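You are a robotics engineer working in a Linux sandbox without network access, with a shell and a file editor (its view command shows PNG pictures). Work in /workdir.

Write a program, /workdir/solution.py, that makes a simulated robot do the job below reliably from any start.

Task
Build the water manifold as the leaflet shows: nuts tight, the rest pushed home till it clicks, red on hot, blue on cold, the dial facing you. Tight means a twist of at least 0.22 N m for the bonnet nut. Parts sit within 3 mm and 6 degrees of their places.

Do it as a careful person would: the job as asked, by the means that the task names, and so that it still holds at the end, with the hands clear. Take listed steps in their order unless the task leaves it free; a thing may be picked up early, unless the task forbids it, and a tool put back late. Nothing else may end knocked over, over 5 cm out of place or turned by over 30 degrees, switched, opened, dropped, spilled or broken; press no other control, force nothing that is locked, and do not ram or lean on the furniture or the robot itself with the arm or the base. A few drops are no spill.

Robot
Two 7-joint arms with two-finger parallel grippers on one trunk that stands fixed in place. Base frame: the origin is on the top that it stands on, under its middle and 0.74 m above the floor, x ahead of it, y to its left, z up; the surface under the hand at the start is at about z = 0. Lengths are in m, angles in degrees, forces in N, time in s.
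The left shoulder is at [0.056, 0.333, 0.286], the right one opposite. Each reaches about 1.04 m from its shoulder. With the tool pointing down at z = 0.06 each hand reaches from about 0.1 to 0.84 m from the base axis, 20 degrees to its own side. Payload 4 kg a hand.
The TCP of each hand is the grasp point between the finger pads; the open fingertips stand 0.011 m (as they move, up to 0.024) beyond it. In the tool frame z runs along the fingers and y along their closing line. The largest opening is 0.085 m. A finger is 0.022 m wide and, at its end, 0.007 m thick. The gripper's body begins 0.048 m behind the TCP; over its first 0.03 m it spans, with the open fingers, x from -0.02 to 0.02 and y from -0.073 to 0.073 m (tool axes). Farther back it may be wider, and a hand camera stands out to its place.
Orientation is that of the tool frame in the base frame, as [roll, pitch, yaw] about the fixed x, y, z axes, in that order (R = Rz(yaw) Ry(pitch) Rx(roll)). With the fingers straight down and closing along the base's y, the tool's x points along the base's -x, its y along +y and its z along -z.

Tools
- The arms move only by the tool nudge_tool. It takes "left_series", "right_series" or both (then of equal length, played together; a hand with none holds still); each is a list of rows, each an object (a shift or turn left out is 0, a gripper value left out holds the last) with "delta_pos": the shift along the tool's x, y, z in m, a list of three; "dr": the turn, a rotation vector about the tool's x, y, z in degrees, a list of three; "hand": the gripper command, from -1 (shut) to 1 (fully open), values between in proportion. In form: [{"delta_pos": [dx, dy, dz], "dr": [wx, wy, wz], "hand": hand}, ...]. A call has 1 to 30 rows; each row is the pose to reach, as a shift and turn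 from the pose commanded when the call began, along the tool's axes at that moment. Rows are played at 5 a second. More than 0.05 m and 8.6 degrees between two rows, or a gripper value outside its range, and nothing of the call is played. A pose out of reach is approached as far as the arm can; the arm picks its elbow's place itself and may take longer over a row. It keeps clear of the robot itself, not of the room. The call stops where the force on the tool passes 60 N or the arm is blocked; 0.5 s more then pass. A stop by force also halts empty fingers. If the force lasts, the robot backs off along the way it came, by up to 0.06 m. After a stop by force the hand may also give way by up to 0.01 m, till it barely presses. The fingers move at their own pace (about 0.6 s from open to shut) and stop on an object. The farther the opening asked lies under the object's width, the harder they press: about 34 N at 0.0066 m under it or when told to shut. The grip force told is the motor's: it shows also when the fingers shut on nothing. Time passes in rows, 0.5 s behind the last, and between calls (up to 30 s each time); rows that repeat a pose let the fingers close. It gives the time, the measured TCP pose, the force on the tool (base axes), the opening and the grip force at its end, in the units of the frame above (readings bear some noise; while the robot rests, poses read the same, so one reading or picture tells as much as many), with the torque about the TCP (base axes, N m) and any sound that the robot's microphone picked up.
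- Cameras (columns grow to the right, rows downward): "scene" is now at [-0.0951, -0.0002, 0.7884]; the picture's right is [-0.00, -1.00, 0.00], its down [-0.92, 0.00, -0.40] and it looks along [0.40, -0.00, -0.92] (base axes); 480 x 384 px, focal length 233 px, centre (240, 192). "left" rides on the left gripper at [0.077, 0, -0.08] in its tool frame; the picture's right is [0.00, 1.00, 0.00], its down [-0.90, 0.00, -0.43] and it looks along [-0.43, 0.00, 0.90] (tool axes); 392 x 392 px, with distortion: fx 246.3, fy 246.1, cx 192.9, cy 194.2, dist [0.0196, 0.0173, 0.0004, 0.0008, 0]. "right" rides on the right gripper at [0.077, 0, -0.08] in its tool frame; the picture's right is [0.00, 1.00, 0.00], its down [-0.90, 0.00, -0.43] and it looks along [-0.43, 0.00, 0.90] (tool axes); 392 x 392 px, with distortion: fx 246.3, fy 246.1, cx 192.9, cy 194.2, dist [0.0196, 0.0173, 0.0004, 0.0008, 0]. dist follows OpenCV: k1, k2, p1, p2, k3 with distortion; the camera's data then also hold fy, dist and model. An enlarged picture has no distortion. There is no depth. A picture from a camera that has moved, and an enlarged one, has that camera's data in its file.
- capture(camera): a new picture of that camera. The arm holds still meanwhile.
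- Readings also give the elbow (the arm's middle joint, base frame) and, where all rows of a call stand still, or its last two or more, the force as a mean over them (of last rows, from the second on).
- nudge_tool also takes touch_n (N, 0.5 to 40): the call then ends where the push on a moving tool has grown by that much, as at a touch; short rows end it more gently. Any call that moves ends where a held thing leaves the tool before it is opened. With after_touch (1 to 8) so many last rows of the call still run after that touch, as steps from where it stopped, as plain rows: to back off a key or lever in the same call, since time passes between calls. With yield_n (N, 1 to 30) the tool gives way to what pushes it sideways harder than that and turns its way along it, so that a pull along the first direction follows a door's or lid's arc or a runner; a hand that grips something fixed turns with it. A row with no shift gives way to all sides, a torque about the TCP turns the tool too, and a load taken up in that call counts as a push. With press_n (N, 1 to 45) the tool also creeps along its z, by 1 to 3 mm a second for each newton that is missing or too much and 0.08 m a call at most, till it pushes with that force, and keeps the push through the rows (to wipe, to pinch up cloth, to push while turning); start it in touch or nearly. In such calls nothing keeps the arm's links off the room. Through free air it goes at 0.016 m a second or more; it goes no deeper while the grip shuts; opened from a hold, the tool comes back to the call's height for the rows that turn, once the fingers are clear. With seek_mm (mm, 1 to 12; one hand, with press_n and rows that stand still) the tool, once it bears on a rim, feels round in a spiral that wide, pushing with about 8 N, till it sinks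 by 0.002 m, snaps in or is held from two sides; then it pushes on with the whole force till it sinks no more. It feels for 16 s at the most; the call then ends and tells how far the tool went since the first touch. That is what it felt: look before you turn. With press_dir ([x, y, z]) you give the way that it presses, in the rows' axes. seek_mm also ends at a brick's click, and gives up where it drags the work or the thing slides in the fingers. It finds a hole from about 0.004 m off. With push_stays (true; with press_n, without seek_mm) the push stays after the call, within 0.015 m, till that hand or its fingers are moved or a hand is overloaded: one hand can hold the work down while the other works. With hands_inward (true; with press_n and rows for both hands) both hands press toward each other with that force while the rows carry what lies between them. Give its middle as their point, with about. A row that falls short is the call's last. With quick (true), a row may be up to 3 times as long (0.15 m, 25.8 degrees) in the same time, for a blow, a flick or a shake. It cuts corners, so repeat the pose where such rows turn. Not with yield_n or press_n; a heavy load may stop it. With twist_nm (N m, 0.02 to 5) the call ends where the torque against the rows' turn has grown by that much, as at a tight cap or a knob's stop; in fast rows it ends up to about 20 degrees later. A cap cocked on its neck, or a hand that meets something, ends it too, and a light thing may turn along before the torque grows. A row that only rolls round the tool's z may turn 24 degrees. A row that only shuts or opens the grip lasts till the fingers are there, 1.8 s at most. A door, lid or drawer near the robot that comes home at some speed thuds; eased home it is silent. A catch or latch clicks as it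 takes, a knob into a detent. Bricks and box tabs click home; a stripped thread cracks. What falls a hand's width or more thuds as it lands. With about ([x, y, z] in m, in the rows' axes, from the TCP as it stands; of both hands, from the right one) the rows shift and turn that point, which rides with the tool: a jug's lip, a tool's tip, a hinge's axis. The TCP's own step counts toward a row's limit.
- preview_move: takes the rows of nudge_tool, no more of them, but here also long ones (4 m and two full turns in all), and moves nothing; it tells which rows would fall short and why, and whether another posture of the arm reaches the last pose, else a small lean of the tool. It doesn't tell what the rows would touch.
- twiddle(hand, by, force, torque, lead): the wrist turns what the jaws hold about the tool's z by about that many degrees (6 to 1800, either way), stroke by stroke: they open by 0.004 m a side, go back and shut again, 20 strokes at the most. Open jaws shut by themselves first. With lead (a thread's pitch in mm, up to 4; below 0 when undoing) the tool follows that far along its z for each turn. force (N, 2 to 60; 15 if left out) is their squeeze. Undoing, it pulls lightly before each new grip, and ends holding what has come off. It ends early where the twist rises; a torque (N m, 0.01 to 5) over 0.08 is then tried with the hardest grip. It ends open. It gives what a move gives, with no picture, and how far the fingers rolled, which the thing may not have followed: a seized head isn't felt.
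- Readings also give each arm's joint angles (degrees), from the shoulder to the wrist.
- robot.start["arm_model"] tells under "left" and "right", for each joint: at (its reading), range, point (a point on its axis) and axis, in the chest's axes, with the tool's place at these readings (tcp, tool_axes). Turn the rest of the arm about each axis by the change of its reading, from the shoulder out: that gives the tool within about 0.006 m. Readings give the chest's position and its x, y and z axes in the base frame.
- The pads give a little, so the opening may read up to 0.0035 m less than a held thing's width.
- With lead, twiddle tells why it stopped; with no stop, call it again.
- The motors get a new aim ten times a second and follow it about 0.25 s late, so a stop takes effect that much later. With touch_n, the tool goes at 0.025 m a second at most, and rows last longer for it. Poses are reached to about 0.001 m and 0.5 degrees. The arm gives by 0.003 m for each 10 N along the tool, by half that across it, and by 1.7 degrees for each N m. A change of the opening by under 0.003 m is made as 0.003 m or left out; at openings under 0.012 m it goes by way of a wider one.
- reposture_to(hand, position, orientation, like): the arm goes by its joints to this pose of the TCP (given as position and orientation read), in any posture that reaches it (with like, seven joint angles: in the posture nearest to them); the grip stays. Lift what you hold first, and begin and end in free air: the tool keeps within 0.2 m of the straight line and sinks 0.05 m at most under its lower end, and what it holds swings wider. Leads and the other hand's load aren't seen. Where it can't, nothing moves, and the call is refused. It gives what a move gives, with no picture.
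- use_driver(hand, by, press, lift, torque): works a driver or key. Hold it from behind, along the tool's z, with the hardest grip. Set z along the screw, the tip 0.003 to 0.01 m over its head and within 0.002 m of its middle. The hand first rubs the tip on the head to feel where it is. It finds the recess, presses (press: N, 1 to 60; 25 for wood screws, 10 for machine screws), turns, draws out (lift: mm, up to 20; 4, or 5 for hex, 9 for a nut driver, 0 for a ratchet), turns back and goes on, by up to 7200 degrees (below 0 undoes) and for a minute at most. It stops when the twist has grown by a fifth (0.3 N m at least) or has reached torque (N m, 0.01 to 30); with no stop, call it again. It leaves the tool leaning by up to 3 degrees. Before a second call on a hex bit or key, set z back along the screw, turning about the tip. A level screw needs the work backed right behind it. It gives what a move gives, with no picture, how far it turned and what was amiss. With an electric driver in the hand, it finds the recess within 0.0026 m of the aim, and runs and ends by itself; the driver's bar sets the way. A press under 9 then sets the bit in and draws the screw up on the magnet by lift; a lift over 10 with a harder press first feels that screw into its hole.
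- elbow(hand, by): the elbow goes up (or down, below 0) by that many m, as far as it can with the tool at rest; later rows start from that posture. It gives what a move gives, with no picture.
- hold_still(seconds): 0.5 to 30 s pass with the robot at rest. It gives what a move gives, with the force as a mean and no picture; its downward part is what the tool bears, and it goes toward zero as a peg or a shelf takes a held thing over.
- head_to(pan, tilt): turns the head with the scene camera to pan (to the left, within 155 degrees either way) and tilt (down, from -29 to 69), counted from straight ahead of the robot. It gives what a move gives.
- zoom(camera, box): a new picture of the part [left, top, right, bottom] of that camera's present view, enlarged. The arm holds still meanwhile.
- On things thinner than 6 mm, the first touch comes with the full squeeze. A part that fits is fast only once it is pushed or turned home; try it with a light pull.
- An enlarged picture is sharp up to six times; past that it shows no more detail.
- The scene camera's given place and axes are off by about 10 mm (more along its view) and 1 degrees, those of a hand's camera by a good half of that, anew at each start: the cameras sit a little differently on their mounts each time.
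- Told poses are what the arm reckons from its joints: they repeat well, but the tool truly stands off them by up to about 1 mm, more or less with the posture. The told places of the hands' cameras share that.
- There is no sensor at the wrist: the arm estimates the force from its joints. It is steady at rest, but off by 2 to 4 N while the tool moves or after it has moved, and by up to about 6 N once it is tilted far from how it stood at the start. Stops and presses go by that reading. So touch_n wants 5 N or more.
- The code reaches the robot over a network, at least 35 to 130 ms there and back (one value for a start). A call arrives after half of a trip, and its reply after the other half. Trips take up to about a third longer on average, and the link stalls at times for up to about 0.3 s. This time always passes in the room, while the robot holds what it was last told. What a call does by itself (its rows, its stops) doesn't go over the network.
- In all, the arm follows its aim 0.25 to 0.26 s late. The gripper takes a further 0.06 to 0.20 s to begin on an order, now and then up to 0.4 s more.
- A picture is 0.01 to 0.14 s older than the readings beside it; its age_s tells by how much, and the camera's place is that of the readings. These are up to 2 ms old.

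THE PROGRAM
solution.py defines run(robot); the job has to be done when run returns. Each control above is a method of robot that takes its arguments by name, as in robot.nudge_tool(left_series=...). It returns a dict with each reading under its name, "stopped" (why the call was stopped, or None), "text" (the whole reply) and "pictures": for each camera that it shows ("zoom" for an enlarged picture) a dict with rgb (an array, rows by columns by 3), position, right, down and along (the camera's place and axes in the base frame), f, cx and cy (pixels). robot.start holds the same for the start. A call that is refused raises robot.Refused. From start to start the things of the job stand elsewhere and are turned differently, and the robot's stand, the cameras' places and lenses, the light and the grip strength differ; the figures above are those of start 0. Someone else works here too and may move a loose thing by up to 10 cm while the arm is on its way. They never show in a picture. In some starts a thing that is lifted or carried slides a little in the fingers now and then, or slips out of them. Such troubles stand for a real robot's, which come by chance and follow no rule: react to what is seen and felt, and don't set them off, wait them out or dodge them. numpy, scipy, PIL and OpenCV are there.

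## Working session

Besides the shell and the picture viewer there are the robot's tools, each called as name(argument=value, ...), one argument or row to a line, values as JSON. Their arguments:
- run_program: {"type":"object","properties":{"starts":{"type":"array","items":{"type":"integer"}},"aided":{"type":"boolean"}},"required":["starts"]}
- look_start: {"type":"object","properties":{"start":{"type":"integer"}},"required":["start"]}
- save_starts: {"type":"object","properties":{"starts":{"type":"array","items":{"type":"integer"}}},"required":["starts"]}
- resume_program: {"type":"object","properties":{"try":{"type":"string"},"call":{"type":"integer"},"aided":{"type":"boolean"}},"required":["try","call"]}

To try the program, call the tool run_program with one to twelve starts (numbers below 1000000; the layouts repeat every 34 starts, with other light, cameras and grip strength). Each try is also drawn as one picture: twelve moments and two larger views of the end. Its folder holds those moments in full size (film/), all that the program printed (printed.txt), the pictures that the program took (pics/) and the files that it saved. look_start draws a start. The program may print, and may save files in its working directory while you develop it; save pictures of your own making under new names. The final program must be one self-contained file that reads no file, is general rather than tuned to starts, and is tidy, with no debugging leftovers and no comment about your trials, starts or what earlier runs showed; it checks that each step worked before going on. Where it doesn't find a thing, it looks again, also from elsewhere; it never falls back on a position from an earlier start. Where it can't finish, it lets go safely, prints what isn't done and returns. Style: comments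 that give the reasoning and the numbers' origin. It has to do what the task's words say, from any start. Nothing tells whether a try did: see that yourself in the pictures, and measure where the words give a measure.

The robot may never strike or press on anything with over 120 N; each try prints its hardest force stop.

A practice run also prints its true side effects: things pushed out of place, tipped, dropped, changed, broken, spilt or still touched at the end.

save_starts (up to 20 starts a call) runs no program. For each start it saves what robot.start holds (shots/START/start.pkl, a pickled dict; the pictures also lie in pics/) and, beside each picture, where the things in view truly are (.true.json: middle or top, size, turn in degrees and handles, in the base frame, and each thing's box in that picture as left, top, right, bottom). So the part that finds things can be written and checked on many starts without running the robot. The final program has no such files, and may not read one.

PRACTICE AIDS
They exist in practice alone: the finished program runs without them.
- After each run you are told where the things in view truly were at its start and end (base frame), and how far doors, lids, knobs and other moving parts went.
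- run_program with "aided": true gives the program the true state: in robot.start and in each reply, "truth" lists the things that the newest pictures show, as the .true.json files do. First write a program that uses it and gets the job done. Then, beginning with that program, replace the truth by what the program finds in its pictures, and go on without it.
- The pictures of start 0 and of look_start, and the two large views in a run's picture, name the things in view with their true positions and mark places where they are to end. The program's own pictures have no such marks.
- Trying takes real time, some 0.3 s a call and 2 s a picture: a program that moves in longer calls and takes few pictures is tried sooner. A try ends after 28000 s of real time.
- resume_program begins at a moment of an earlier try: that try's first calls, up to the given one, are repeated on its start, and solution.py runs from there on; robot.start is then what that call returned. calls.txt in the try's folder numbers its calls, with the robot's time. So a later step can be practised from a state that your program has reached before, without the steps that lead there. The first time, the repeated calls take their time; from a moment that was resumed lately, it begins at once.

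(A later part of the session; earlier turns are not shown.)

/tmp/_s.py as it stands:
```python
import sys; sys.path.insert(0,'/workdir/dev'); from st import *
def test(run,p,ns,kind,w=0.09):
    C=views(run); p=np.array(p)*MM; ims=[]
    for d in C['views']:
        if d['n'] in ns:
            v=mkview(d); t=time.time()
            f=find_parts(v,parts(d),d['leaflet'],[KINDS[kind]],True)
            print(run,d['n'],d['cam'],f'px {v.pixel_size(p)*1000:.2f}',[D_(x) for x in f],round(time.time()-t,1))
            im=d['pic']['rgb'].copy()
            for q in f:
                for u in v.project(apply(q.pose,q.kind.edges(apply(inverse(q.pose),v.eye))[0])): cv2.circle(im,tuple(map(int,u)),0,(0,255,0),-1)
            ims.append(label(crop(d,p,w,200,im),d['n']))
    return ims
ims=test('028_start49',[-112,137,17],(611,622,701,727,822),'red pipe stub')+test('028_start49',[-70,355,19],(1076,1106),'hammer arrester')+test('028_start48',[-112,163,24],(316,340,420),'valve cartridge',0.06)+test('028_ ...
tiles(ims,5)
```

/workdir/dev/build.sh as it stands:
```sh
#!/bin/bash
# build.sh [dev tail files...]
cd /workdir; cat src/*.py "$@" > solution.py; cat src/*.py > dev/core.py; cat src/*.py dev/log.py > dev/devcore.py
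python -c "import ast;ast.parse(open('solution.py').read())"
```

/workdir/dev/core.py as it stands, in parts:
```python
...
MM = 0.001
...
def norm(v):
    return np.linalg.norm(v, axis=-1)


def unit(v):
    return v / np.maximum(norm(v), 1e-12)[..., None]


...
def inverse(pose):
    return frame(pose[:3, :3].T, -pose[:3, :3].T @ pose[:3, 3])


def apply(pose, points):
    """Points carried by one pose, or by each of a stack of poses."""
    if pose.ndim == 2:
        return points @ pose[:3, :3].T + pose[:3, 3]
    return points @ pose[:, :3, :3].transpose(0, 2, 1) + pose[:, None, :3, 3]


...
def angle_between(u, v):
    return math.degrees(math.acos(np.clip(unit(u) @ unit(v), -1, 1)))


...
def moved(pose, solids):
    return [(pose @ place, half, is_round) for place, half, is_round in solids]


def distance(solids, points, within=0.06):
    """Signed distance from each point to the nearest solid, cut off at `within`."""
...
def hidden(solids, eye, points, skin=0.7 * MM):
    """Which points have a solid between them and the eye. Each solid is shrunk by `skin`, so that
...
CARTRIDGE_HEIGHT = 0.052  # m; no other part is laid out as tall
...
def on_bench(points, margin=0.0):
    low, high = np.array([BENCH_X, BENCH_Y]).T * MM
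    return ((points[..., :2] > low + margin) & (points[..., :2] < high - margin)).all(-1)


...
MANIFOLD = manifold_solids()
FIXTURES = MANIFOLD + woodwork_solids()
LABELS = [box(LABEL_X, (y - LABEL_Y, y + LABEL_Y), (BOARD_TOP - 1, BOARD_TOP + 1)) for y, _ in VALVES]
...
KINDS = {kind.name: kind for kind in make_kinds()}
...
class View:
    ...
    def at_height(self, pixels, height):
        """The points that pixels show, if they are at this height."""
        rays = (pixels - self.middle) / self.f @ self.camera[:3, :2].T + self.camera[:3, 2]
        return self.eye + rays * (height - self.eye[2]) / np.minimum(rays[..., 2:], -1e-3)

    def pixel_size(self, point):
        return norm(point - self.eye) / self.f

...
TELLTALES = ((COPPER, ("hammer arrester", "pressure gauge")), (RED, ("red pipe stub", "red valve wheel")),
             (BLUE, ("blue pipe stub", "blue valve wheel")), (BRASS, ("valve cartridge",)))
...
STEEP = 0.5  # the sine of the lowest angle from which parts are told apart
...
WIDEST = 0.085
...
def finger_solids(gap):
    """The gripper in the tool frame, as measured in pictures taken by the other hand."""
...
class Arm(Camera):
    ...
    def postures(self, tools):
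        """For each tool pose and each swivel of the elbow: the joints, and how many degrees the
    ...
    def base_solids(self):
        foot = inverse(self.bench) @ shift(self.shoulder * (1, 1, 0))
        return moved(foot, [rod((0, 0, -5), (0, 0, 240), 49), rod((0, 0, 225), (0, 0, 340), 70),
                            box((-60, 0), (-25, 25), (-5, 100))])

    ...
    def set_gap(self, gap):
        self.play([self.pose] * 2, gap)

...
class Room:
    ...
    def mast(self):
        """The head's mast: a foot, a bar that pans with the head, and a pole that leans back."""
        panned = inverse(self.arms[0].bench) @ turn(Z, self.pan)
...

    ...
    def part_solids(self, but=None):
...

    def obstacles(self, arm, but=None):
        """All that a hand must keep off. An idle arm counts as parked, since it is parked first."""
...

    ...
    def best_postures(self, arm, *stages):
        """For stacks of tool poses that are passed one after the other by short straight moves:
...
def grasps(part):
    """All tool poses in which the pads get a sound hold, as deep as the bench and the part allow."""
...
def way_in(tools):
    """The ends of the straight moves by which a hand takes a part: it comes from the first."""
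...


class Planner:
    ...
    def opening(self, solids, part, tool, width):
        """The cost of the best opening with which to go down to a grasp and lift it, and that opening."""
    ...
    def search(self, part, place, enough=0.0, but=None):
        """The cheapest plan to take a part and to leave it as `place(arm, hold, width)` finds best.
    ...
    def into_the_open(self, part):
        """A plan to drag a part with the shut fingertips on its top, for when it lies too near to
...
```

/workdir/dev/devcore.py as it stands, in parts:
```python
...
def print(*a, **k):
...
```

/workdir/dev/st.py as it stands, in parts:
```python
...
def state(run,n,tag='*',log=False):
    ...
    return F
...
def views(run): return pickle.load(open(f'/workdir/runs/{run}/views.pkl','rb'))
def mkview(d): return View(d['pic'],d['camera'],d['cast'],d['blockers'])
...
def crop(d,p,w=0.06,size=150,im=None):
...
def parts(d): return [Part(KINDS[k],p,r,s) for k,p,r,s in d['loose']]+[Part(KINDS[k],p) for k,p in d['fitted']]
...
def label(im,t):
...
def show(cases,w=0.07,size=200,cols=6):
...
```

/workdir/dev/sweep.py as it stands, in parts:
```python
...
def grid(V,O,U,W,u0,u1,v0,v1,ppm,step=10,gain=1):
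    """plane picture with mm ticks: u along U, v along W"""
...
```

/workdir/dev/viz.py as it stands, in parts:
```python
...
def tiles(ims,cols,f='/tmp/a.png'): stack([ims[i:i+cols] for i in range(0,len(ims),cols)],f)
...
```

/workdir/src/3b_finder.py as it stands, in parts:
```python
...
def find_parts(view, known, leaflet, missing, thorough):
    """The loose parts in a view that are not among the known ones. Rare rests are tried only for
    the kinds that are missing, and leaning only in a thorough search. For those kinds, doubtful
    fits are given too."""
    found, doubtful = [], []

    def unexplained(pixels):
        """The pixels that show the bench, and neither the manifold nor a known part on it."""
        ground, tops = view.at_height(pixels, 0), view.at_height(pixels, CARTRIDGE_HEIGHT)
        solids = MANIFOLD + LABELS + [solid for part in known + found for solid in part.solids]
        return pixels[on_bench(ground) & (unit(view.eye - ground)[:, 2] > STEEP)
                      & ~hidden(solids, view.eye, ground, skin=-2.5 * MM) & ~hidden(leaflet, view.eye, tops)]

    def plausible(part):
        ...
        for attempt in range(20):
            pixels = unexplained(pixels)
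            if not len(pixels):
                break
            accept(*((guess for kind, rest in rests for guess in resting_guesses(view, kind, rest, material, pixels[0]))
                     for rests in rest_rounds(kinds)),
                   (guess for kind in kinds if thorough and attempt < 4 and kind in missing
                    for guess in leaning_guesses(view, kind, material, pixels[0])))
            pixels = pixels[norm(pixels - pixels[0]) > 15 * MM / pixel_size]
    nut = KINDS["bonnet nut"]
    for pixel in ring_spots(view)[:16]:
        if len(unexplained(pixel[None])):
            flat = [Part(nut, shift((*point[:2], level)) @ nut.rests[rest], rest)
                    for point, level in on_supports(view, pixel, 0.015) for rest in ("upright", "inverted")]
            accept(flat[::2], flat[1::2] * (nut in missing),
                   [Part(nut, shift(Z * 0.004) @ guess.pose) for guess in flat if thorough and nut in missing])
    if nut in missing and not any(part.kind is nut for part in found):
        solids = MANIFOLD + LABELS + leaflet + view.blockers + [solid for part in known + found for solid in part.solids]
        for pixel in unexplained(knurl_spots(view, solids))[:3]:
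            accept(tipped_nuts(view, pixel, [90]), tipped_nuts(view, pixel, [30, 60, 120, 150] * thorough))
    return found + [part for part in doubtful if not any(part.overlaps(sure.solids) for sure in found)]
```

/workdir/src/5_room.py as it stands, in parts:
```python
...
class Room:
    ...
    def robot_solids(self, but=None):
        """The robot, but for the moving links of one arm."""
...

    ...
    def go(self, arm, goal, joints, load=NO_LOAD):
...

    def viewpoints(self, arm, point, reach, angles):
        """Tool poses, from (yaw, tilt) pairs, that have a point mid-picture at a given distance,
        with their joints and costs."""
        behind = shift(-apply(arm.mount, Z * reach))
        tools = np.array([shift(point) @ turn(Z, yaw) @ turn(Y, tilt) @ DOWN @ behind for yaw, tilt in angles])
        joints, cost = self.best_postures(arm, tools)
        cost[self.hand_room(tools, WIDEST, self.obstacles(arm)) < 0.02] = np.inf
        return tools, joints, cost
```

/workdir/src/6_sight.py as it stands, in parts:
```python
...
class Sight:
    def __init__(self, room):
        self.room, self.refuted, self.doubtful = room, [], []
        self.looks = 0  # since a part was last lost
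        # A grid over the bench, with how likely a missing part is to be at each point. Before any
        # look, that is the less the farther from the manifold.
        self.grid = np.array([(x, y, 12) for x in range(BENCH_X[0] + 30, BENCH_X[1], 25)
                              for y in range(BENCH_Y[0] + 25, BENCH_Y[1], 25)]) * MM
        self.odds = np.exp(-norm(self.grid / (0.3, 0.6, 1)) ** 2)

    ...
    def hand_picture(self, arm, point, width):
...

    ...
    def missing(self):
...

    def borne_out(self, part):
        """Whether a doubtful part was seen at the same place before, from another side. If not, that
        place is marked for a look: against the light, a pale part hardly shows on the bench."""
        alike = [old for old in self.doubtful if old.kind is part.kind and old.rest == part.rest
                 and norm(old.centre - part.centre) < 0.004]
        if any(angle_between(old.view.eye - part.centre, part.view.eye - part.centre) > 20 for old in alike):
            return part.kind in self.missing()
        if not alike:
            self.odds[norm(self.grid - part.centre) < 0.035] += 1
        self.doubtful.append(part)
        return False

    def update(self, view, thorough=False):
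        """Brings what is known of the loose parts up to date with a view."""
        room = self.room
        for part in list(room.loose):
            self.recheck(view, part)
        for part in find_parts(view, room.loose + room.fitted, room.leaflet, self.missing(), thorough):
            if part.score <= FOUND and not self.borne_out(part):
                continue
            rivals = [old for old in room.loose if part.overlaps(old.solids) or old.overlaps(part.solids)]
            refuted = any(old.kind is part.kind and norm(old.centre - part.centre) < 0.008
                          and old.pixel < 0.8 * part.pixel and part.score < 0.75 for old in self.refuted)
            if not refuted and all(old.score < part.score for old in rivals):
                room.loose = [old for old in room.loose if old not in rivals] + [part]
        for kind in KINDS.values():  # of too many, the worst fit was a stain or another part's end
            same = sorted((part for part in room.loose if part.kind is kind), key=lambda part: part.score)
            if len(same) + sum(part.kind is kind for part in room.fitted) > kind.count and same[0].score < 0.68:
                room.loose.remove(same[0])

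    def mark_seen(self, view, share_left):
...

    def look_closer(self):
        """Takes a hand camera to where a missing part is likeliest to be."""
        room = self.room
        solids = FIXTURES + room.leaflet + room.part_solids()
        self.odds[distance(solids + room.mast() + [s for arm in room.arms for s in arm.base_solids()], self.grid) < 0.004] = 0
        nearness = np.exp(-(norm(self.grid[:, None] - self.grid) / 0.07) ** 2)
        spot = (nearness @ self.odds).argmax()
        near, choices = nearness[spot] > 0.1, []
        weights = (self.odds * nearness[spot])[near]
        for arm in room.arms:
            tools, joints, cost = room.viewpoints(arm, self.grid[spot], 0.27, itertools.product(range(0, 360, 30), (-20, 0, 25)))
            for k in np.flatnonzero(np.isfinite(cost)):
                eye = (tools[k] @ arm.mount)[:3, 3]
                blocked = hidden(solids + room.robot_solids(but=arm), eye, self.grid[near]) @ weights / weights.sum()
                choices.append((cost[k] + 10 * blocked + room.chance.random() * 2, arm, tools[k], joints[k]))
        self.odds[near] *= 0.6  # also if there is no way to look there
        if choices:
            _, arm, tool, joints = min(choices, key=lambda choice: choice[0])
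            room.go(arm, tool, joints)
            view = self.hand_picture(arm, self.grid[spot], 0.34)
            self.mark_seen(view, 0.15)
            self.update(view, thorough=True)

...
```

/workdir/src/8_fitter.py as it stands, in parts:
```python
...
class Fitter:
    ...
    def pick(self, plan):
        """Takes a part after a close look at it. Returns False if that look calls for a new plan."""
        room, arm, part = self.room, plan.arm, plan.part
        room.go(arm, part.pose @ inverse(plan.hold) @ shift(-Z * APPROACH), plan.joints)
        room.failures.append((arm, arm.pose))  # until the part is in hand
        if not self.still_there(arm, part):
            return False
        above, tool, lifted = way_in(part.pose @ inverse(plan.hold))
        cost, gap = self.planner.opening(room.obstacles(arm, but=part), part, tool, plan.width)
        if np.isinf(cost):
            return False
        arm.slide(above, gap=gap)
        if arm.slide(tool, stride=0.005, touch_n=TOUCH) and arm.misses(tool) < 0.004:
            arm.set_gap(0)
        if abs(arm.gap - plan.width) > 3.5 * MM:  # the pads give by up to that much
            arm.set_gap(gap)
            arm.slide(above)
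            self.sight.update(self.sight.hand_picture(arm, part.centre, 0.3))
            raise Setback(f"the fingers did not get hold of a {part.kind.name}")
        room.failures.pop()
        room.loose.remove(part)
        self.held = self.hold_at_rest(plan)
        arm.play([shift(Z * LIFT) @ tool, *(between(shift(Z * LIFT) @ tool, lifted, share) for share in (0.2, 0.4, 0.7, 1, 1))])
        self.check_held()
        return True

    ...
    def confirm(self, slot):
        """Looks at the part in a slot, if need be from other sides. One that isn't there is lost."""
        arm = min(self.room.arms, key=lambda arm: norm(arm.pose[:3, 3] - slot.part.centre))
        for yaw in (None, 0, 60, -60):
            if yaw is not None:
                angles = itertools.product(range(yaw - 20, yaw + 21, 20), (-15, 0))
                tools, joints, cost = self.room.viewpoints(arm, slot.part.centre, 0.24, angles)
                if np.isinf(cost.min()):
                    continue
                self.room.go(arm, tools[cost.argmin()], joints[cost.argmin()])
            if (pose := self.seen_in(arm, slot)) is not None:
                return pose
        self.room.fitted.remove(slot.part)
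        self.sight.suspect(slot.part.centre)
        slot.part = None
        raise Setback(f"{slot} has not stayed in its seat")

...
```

View /tmp/a.png

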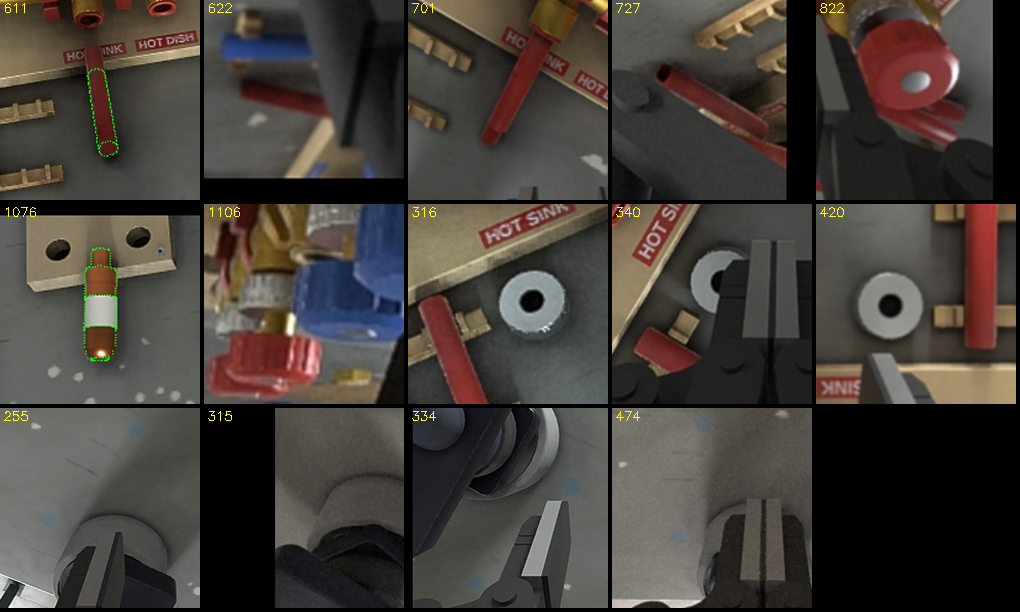

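```bash
cd /workdir && dev/py <<'E'
ims=[]
for run in ['027_start8','027_start9','027_start11','027_start12','023_start2','023_start5','023_start10','023_start1','028_start47','028_start40']:
    V=views(run)['views']; out=[]
    for d in V:
        if d['tag'] in('survey','look_closer') and d['n']<330:
            view=mkview(d); later=[x for x in V if x['n']>d['n']][0]
            known=parts(later)
            if len(known)<18: continue
            solids = MANIFOLD + LABELS + [s for p in known for s in p.solids]
            ps = view.pixel_size(view.at_height(view.size / 2, 0)); stride=max(1,int(2*MM/ps))
            for m,_ in TELLTALES:
                soft = cv2.GaussianBlur(view.materials[..., m], (0, 0), max(0.6, 2 * MM / ps))[::stride, ::stride]
                val=np.sort(-soft[soft>0.3]); px = np.argwhere(soft > 0.3)[np.argsort(-soft[soft > 0.3], kind="stable"), ::-1] * float(stride)
                if not len(px): continue
                g,t=view.at_height(px,0),view.at_height(px,CARTRIDGE_HEIGHT)
                ok=on_bench(g)&(unit(view.eye-g)[:,2]>STEEP)&~hidden(solids,view.eye,g,skin=-2.5*MM)&~hidden(d['leaflet'],view.eye,t)
                px,val=px[ok],-val[ok]
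                while len(px):
                    near=norm(px-px[0])<=15*MM/ps; area=near.sum()*(stride*ps/MM)**2
                    if val[0]>0.5:
                        out.append((d['n'],m,round(float(val[0]),2),int(area)))
                        if area>40: ims.append(label(crop(d,view.at_height(px[0],0),0.04,100),f"{m} {val[0]:.1f} {int(area)}"))
                    px,val=px[~near],val[~near]
    print(run,len(out),sum(o[3]>40 for o in out),len([d for d in V if d['tag'] in('survey','look_closer') and d['n']<330]))
print(len(ims)); tiles(ims[::max(1,len(ims)//60)][:60],12)
E
```

```text
027_start8 28 12 15
027_start9 35 21 24
027_start11 4 3 9
027_start12 0 0 9
023_start2 28 19 21
023_start5 0 0 9
023_start10 38 24 32
023_start1 0 0 7
028_start47 154 108 60Traceback (most recent call last):
  File "/tmp/_s.py", line 7, in <module>
    view=mkview(d); later=[x for x in V if x['n']>d['n']][0]
                          ~~~~~~~~~~~~~~~~~~~~~~~~~~~~~~~^^^
IndexError: list index out of range
```

View /tmp/a.png

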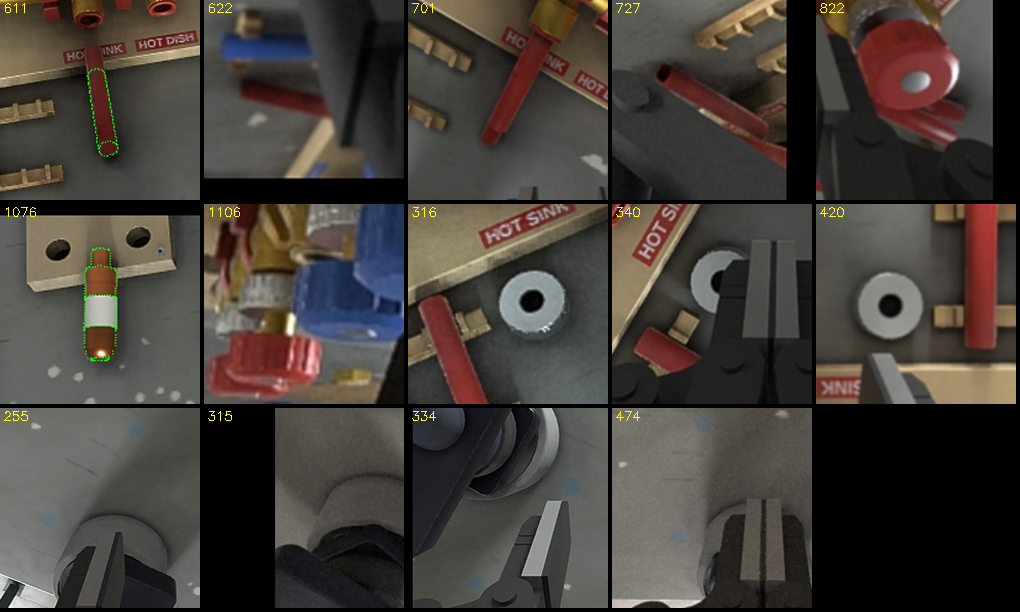

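```bash
cd /workdir && sed -i "s/,'028_start47','028_start40'//" /tmp/_s.py && python /tmp/_s.py | tail -1
```

```text
80
```

View /tmp/a.png

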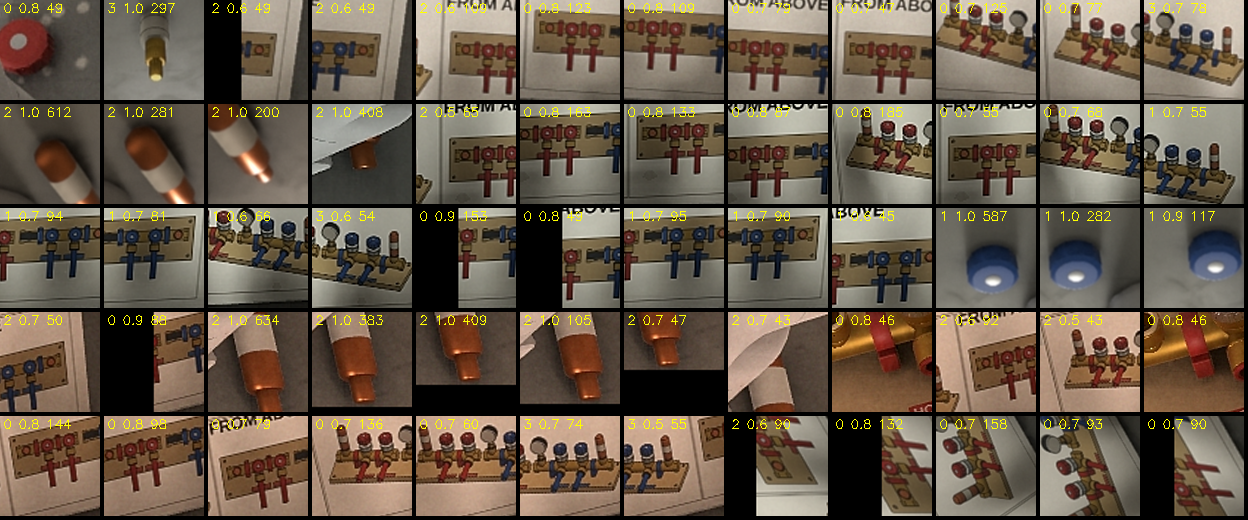

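```bash
cd /workdir && python - <<'E'
import sys; sys.path.insert(0,'dev'); from ed import *
sub('3b_finder.py','''    the kinds that are missing, and leaning only in a thorough search. For those kinds, doubtful
    fits are given too."""
    found, doubtful = [], []
''','''    the kinds that are missing, and leaning only in a thorough search. For those kinds, doubtful
    fits are given too. A second list has clues: (kind, place) for strong colours that nothing fits."""
    found, doubtful, clues = [], [], []
''')
sub('3b_finder.py','''            pixels = pixels[norm(pixels - pixels[0]) > 15 * MM / pixel_size]
''','''            place = view.at_height(pixels[:1], 0.012)
            if soft[tuple(np.rint(pixels[0, ::-1] / stride).astype(int))] > 0.8 and not hidden(leaflet, view.eye, place, -5 * MM):
                clues += [(kind, place[0]) for kind in kinds if len(unexplained(pixels[:1]))]
            pixels = pixels[norm(pixels - pixels[0]) > 15 * MM / pixel_size]
''')
sub('3b_finder.py','''for sure in found)]
''','''for sure in found)], clues
''')
sub('6_sight.py','''        self.looks = 0  # since a part was last lost
''','''        self.looks, self.clues, self.followed = 0, [], []  # since a part was last lost
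''')
sub('6_sight.py','''        self.looks = 0

''','''        self.looks, self.followed = 0, []

''')
cut('6_sight.py','    def borne_out','    def update(','''    def borne_out(self, part):
        """Whether a doubtful part was seen at the same place before, from another side. If not, it is
        a clue: against the light, a pale part hardly shows on the bench."""
        if any(old.kind is part.kind and old.rest == part.rest and norm(old.centre - part.centre) < 0.004
               and angle_between(old.view.eye - part.centre, part.view.eye - part.centre) > 20 for old in self.doubtful):
            return part.kind in self.missing()
        self.doubtful.append(part)
        self.clues.append((part.kind, part.centre))
        return False

''')
sub('6_sight.py','''        for part in find_parts(view, room.loose + room.fitted, room.leaflet, self.missing(), thorough):
''','''        parts, clues = find_parts(view, room.loose + room.fitted, room.leaflet, self.missing(), thorough)
        self.clues += [(kind, place) for kind, place in clues if kind in self.missing()]
        for part in parts:
''')
cut('6_sight.py','    def look_closer','        nearness =','''    def follow_clue(self):
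        """Raises the odds at the first clue that is still open. A place gets three looks at the most."""
        self.clues = [(kind, place) for kind, place in self.clues
                      if kind in self.missing() and distance(self.room.part_solids(), place) > 0.008
                      and sum(norm(place - old) < 0.04 for old in self.followed) < 3]
        if self.clues:
            self.followed.append(self.clues[0][1])
            self.odds[norm(self.grid - self.followed[-1]).argmin()] += self.odds.sum() + 1
            self.clues = [(kind, place) for kind, place in self.clues if norm(place - self.followed[-1]) > 0.04]

    def look_closer(self):
        """Takes a hand camera to where a missing part is likeliest to be."""
        room = self.room
        solids = FIXTURES + room.leaflet + room.part_solids()
        self.odds[distance(solids + room.mast() + [s for arm in room.arms for s in arm.base_solids()], self.grid) < 0.004] = 0
        before = self.odds.copy()
        self.follow_clue()
''')
E
sed -n '/def follow_clue/,/def take_stock/p' src/6_sight.py
```

```text
    def follow_clue(self):
        """Raises the odds at the first clue that is still open. A place gets three looks at the most."""
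        self.clues = [(kind, place) for kind, place in self.clues
                      if kind in self.missing() and distance(self.room.part_solids(), place) > 0.008
                      and sum(norm(place - old) < 0.04 for old in self.followed) < 3]
        if self.clues:
            self.followed.append(self.clues[0][1])
            self.odds[norm(self.grid - self.followed[-1]).argmin()] += self.odds.sum() + 1
            self.clues = [(kind, place) for kind, place in self.clues if norm(place - self.followed[-1]) > 0.04]

    def look_closer(self):
        """Takes a hand camera to where a missing part is likeliest to be."""
        room = self.room
        solids = FIXTURES + room.leaflet + room.part_solids()
        self.odds[distance(solids + room.mast() + [s for arm in room.arms for s in arm.base_solids()], self.grid) < 0.004] = 0
        before = self.odds.copy()
        self.follow_clue()
        nearness = np.exp(-(norm(self.grid[:, None] - self.grid) / 0.07) ** 2)
        spot = (nearness @ self.odds).argmax()
        near, choices = nearness[spot] > 0.1, []
        weights = (self.odds * nearness[spot])[near]
        for arm in room.arms:
            tools, joints, cost = room.viewpoints(arm, self.grid[spot], 0.27, itertools.product(range(0, 360, 30), (-20, 0, 25)))
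            for k in np.flatnonzero(np.isfinite(cost)):
                eye = (tools[k] @ arm.mount)[:3, 3]
                blocked = hidden(solids + room.robot_solids(but=arm), eye, self.grid[near]) @ weights / weights.sum()
                choices.append((cost[k] + 10 * blocked + room.chance.random() * 2, arm, tools[k], joints[k]))
        self.odds[near] *= 0.6  # also if there is no way to look there
        if choices:
            _, arm, tool, joints = min(choices, key=lambda choice: choice[0])
            room.go(arm, tool, joints)
            view = self.hand_picture(arm, self.grid[spot], 0.34)
            self.mark_seen(view, 0.15)
            self.update(view, thorough=True)

    def take_stock(self, wanted):
```

```bash
cd /workdir && python - <<'E'
import sys; sys.path.insert(0,'dev'); from ed import *
cut('6_sight.py','    def follow_clue','    def take_stock','''    def likely_places(self):
        """How likely each point of the grid is to hold a missing part: by the first clue that is still
        open, or else by the odds. A place with a clue gets three looks at the most."""
        self.clues = [(kind, place) for kind, place in self.clues
                      if kind in self.missing() and distance(self.room.part_solids(), place) > 0.008
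                      and sum(norm(place - old) < 0.04 for old in self.followed) < 3]
        if not self.clues:
            return self.odds
        self.followed.append(self.clues[0][1])
        self.clues = [(kind, place) for kind, place in self.clues if norm(place - self.followed[-1]) > 0.04]
        return np.exp(-(norm(self.grid - self.followed[-1]) / 0.03) ** 2)

    def look_closer(self):
        """Takes a hand camera to where a missing part is likeliest to be."""
        room = self.room
        solids = FIXTURES + room.leaflet + room.part_solids()
        self.odds[distance(solids + room.mast() + [s for arm in room.arms for s in arm.base_solids()], self.grid) < 0.004] = 0
        nearness = np.exp(-(norm(self.grid[:, None] - self.grid) / 0.07) ** 2)
        odds = self.likely_places() + 1e-9
        spot = (nearness @ odds).argmax()
        near, choices = nearness[spot] > 0.1, []
        weights = (odds * nearness[spot])[near]
        for arm in room.arms:
            tools, joints, cost = room.viewpoints(arm, self.grid[spot], 0.27, itertools.product(range(0, 360, 30), (-20, 0, 25)))
            for k in np.flatnonzero(np.isfinite(cost)):
                eye = (tools[k] @ arm.mount)[:3, 3]
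                blockers = solids + room.robot_solids(but=arm) + moved(tools[k], finger_solids(WIDEST))
                blocked = hidden(blockers, eye, self.grid[near]) @ weights / weights.sum()
                choices.append((cost[k] + 10 * blocked + room.chance.random() * 2, arm, tools[k], joints[k]))
        self.odds[near] *= 0.6  # also if there is no way to look there
        if choices:
            _, arm, tool, joints = min(choices, key=lambda choice: choice[0])
            room.go_to_view(arm, tool, joints)
            view = self.hand_picture(arm, self.grid[spot], 0.34)
            self.mark_seen(view, 0.15)
            self.update(view, thorough=True)

''')
sub('5_room.py','''    def viewpoints(self''','''    def go_to_view(self, arm, goal, joints):
        self.go(arm, goal, joints)
        if arm.gap < 0.045:  # the fingers would be in the middle of the picture
            arm.set_gap(WIDEST)

    def viewpoints(self''')
sub('8_fitter.py','''                self.room.go(arm, tools[cost.argmin()], joints[cost.argmin()])
''','''                self.room.go_to_view(arm, tools[cost.argmin()], joints[cost.argmin()])
''')
sub('8_fitter.py','''        room.failures.append((arm, arm.pose))  # until the part is in hand
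''','''        room.failures.append((arm, arm.pose))  # until the part is in hand
        if arm.gap < plan.width:
            arm.set_gap(plan.width + 5 * MM)  # out of the camera's way
''')
E
dev/build.sh dev/log.py;  awk '$1>=148 && $1<=203' runs/028_start50/log.txt | grep "DROP\|=next_move\|=still_there\|PRINT\|=carry\|nudge.*touch" | cut -c1-170 | head -30; awk '$1>=484 && $1<=540' runs/028_start49/log.txt | grep "DROP\|=next_move\|=still_there\|PRINT\|=carry\|like" | cut -c1-170 | head -30
```

```text
 148    377   322          DROP valve cartridge [-22.3  60.3 128. ]
 150    380   323  PRINT Setback: stress drop.
 150    380   323  PRINT Setback: a valve cartridge slipped out of the fingers.
 153    386   343  =next_move (Plan(0.2 right <red valve wheel upright [-124.3   46.6    9.5] s0.88> w40 tilt 0/0), None) 
 156    398   348    =still_there False 
 156    398   350  =next_move (Plan(0.3 right <red valve wheel upright [-146.5   50.9    9.5] s0.88> w40 tilt 0/0), None) 
 158    404   353    =still_there True 
 160    410   355    . nudge r n16 {'touch_n': 8} p[-146.6   51.3   25.8] gap 56.1 f[-2.2  0.7  0.1]
 165    425   365    =carry ([[-140.1 -119.9    0. ] z[0.0, 0.0, 1.0]], view) 
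 166    429   368    . nudge r n15 {'touch_n': 8} p[-140.7 -120.1   31.8] gap 38.4 f[-0.2 -1.1  0.6]
 167    431   369    . nudge r n9 {'touch_n': 8} p[-140.  -119.2   25.9] gap 38.4 f[ 0.1 -1.3  2.7]
 170    435   382  =next_move (Drag(right <valve cartridge lying [-94.1  26.4  10. ] s0.80> way [-30.   0.   0.] tool [[-87.3  12.5  46.3] z[-0.34, 0.0, -0.94]]), None) 
 173    453   389    =still_there True 
 175    459   391    . nudge r n16 {'touch_n': 8} p[-87.4  12.5  50.4] gap 0.0 f[-0.4  1.4 -0.1]
 176    464   394    . nudge r n25 {'touch_n': 25} p[-116.6   12.    50.4] gap 0.0 f[ 0.5  0.5 -0.7]
 178    466   398  =next_move (Plan(3.9 right <valve cartridge lying [-123.5   25.7   10. ] s0.71> w14 tilt 15/75), <cartridge@68>) 
 180    474   403    =still_there True 
 182    480   405    . nudge r n17 {'touch_n': 8} p[-125.6   46.3   28.4] gap 29.6 f[-1.4 -1.  -0. ]
 189    496   416      =carry ([[ 0.  67.9 62. ] z[0.0, 0.0, 1.0]], view) 
 190    498   417      . nudge r n4 {'touch_n': 8} p[-18.6  63.6 136.7] gap 13.7 f[-0.6  0.3  0.9]
 191    501   418      . nudge r n21 {'touch_n': 10} p[-19.   63.4 129.9] gap 13.7 f[-0.8 -0.4  0.8] stopped in row 11 (right hand)
 193    503   420      =carry ([[ 0.  67.9 62. ] z[0.0, 0.0, 1.0]], view) 
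 194    504   421      . nudge r n5 {'touch_n': 8} p[-17.4  64.3 135.9] gap 13.7 f[ 1.5 -0.1  1. ]
 195    507   422      . nudge r n20 {'touch_n': 10} p[-18.5  63.8 129.9] gap 13.7 f[ 0.6 -0.8  2.1] stopped in row 9 (right hand)
 198    510   424      =carry ([[ 0.  67.9 62. ] z[0.0, 0.0, 1.0]], view) 
 199    512   425      . nudge r n5 {'touch_n': 8} p[-21.2  63.1 136.3] gap 13.7 f[0.6 1.2 1.5]
 200    516   427      . nudge r n21 {'touch_n': 10} p[-19.7  62.9 109.6] gap 13.7 f[5.8 0.1 2.1]
 203    520   432  PRINT Setback: no way was found to fetch the valve cartridge at y = -135 mm.
 203    520   437  PRINT Setback: no way was found to fetch the valve cartridge at y = -135 mm.
 203    520   440  PRINT Setback: no way was found to fetch the valve cartridge at y = -135 mm.
 484   1556  1059          DROP blue valve wheel [   6.6 -175.1  151.5]
 486   1559  1060  PRINT Setback: stress drop.
 486   1559  1060  PRINT Setback: a blue valve wheel slipped out of the fingers.
 489   1564  1083  =next_move (Drag(right <blue valve wheel inverted [ 140.9 -159.4    9.5] s0.81> way [-30.   0.   0.] tool [[ 148.5 -159.9   44.2] z[-0.0, -0.26, -0.97]
 493   1590  1096    =still_there True 
 498   1604  1113  =next_move (Plan(9.6 left <blue valve wheel inverted [ 112.8 -159.4    9.5] s0.81> w40 tilt 30/60), None) 
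 503   1631  1123    =still_there True 
 516   1676  1173        like moved [ 0. -0.  0.] turned 0.0 score 0.24
 516   1676  1173        like moved [-0.1  0.1 -1.1] turned 1.3 score 0.25
 516   1676  1173        like moved [ 0.2 -0.3  7.5] turned 8.8 score 0.79
 517   1678  1174  PRINT Setback: the blue valve wheel sits too badly in the fingers.
 526   1716  1218        like moved [ 0.  0. -0.] turned 0.0 score 0.73
 526   1716  1218        like moved [ 0.   0.  -0.7] turned 0.9 score 0.75
 526   1716  1218        like moved [ 0.1  0.  -0.1] turned 2.0 score 0.75
 526   1716  1218    =carry ([[-194.6   43.4   23.5] z[0.32, 0.18, -0.93]], view) 
 527   1718  1219  PRINT Setback: a blue valve wheel slipped out of the fingers.
 530   1723  1223  =next_move (Plan(0.6 left <blue valve wheel upright [-207.8   38.7    9.5] s0.88> w40 tilt 15/15), <wheel@-135>) 
 533   1737  1228    =still_there True 
```

```bash
cd /workdir && dev/py <<'E'
C=views('028_start50'); b=C['bench'][0]
print('bench',b[:3,3]*1000, np.degrees(np.arctan2(b[1,0],b[0,0])))
for t in C['start'].get('truth',[]):
    if 'cartridge' in str(t): print(str(t)[:260])
last=None
for d in C['views']:
    if d['n']<210:
        s=[(r,tuple(np.rint(apply(p,KINDS[k].centre)*1000).astype(int).tolist())) for k,p,r,sc in d['loose'] if 'cart' in k]
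        if [x[0] for x in s]!=[x[0] for x in last or []]: print(d['n'],d['tag'],s)
        last=s
F=state('028_start50',203)
print([apply(inverse(a.bench),a.shoulder)*1000 for a in F.room.arms])
p=[p for p in F.room.loose if 'cart' in p.kind.name][0]; print(D_(p),D_(p.pose))
show([('028_start50',p.centre*1000,0,60,2),('028_start50',p.centre*1000,100,210,2)],w=0.1,size=240)
E
```

```text
bench [374.4594 145.5036   0.0271] 0.10256343271435502
{'name': 'valve cartridge', 'centre': [0.065, 0.244, 0.026], 'size': [0.02, 0.02, 0.052], 'yaw': -162.0, 'tilt': 0, 'foot_top_z': [0.0, 0.052]}
{'name': 'valve cartridge', 'centre': [0.225, -0.334, 0.01], 'size': [0.02, 0.02, 0.052], 'yaw': 156.0, 'tilt': 90, 'foot_top_z': [-0.004, 0.024]}
{'name': 'valve cartridge', 'centre': [0.326, -0.175, 0.026], 'size': [0.02, 0.02, 0.052], 'yaw': -138.0, 'tilt': 0, 'foot_top_z': [0.0, 0.052]}
34 survey [('upright', (-310, 99, 26))]
35 survey [('upright', (-310, 99, 26)), ('upright', (-49, -319, 26))]
37 survey [('upright', (-310, 99, 26)), ('upright', (-49, -319, 26)), ('lying', (-150, -479, 10))]
42 still_there [('upright', (-310, 99, 26)), ('upright', (-49, -319, 26)), ('lying', (-150, -479, 10)), ('upright', (-172, 448, 26))]
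46 hold_at_rest [('upright', (-310, 99, 26)), ('upright', (-49, -319, 26)), ('lying', (-150, -479, 10))]
64 hold_at_rest [('upright', (-49, -319, 26)), ('lying', (-150, -479, 10))]
74 still_there [('upright', (-49, -319, 26)), ('lying', (-150, -479, 10)), ('lying', (-236, 104, 10))]
78 hold_at_rest [('lying', (-150, -479, 10)), ('lying', (-236, 104, 10))]
93 hold_at_rest [('lying', (-236, 104, 10))]
101 put_down [('lying', (-236, 104, 10)), ('lying', (-140, -120, 10))]
110 hold_at_rest [('lying', (-236, 104, 10))]
123 still_there [('lying', (-236, 104, 10)), ('lying', (-324, -418, 10))]
127 hold_at_rest [('lying', (-324, -418, 10))]
137 put_down [('lying', (-324, -418, 10)), ('lying', (-140, -20, 10))]
145 hold_at_rest [('lying', (-324, -418, 10))]
156 still_there [('lying', (-324, -418, 10)), ('lying', (-94, 26, 10))]
184 hold_at_rest [('lying', (-324, -418, 10))]
[array([-314.5075,  185.1609,  285.4   ]), array([-314.7317, -475.1766,  285.5191])]
<valve cartridge lying [-324.2304 -417.8017   10.    ] s0.73> [[-298.2592 -419.0248   10.    ] z[-1.0, 0.05, 0.0]]
```

View /tmp/a.png

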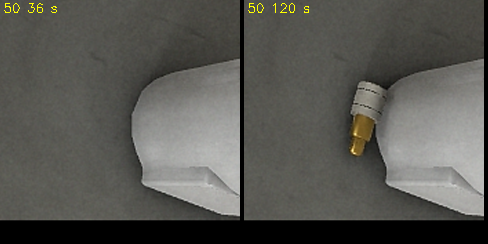

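```bash
cd /workdir && dev/py <<'E'
F=state('028_start50',203); room=F.room; P=F.planner
p=[p for p in room.loose if 'cart' in p.kind.name][0]
for pan in (room.pan,-75,75):
  room.pan=pan
  G=list(grasps(p)); T=np.array([g.tool for g in G])
  for arm in room.arms:
    j,c=room.best_postures(arm,*way_in(T)); m=np.min([arm.postures(s)[1].max(1) for s in way_in(T)],0)
    op=np.array([P.opening(room.obstacles(arm,but=p),p,g.tool,g.width)[0] for g in G])
    print(pan,arm.name,len(G),'reach',(m>4).sum(),'posture',np.isfinite(c).sum(),'open',np.isfinite(op).sum(),'both',(np.isfinite(op)&np.isfinite(c)).sum())
  print(D_(P.into_the_open(p)))
print(distance(room.arms[1].base_solids(),apply(p.pose,p.kind.hull)).min())
E
```

```text
19.7 left 34 reach 32 posture 24 open 0 both 0
19.7 right 34 reach 10 posture 10 open 0 both 0
None
-75 left 34 reach 32 posture 24 open 0 both 0
-75 right 34 reach 10 posture 10 open 0 both 0
None
75 left 34 reach 32 posture 24 open 0 both 0
75 right 34 reach 10 posture 10 open 0 both 0
None
-0.002085071
```

```bash
cd /workdir && dev/build.sh dev/log.py && cat dev/scan.sh
```

```text
#!/bin/bash
for r in "$@"; do echo "== $r  PH $(grep -c 'press_home <' $r/log.txt) PD $(grep -c 'put_down fn' $r/log.txt) offers $(grep -c ' offer <' $r/log.txt) REF $(grep -c REFUSED $r/log.txt) snaps $(grep -c 'heard: snap' $r/log.txt) nuts $(grep -h 'fingers rolled' $r/log.txt | sed 's/.*fingers rolled: //' | cut -d. -f1 | tr '\n' ' ') $(grep -h 'heard' $r/log.txt | sed 's/.*heard: //; s/ stopped.*//' | grep -v '^snap$' | tr '\n' ' ')"; grep -n -E "PRINT" $r/log.txt | grep -v -E "is built|dial is 0" | cut -c1-150 | head -12; done
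```

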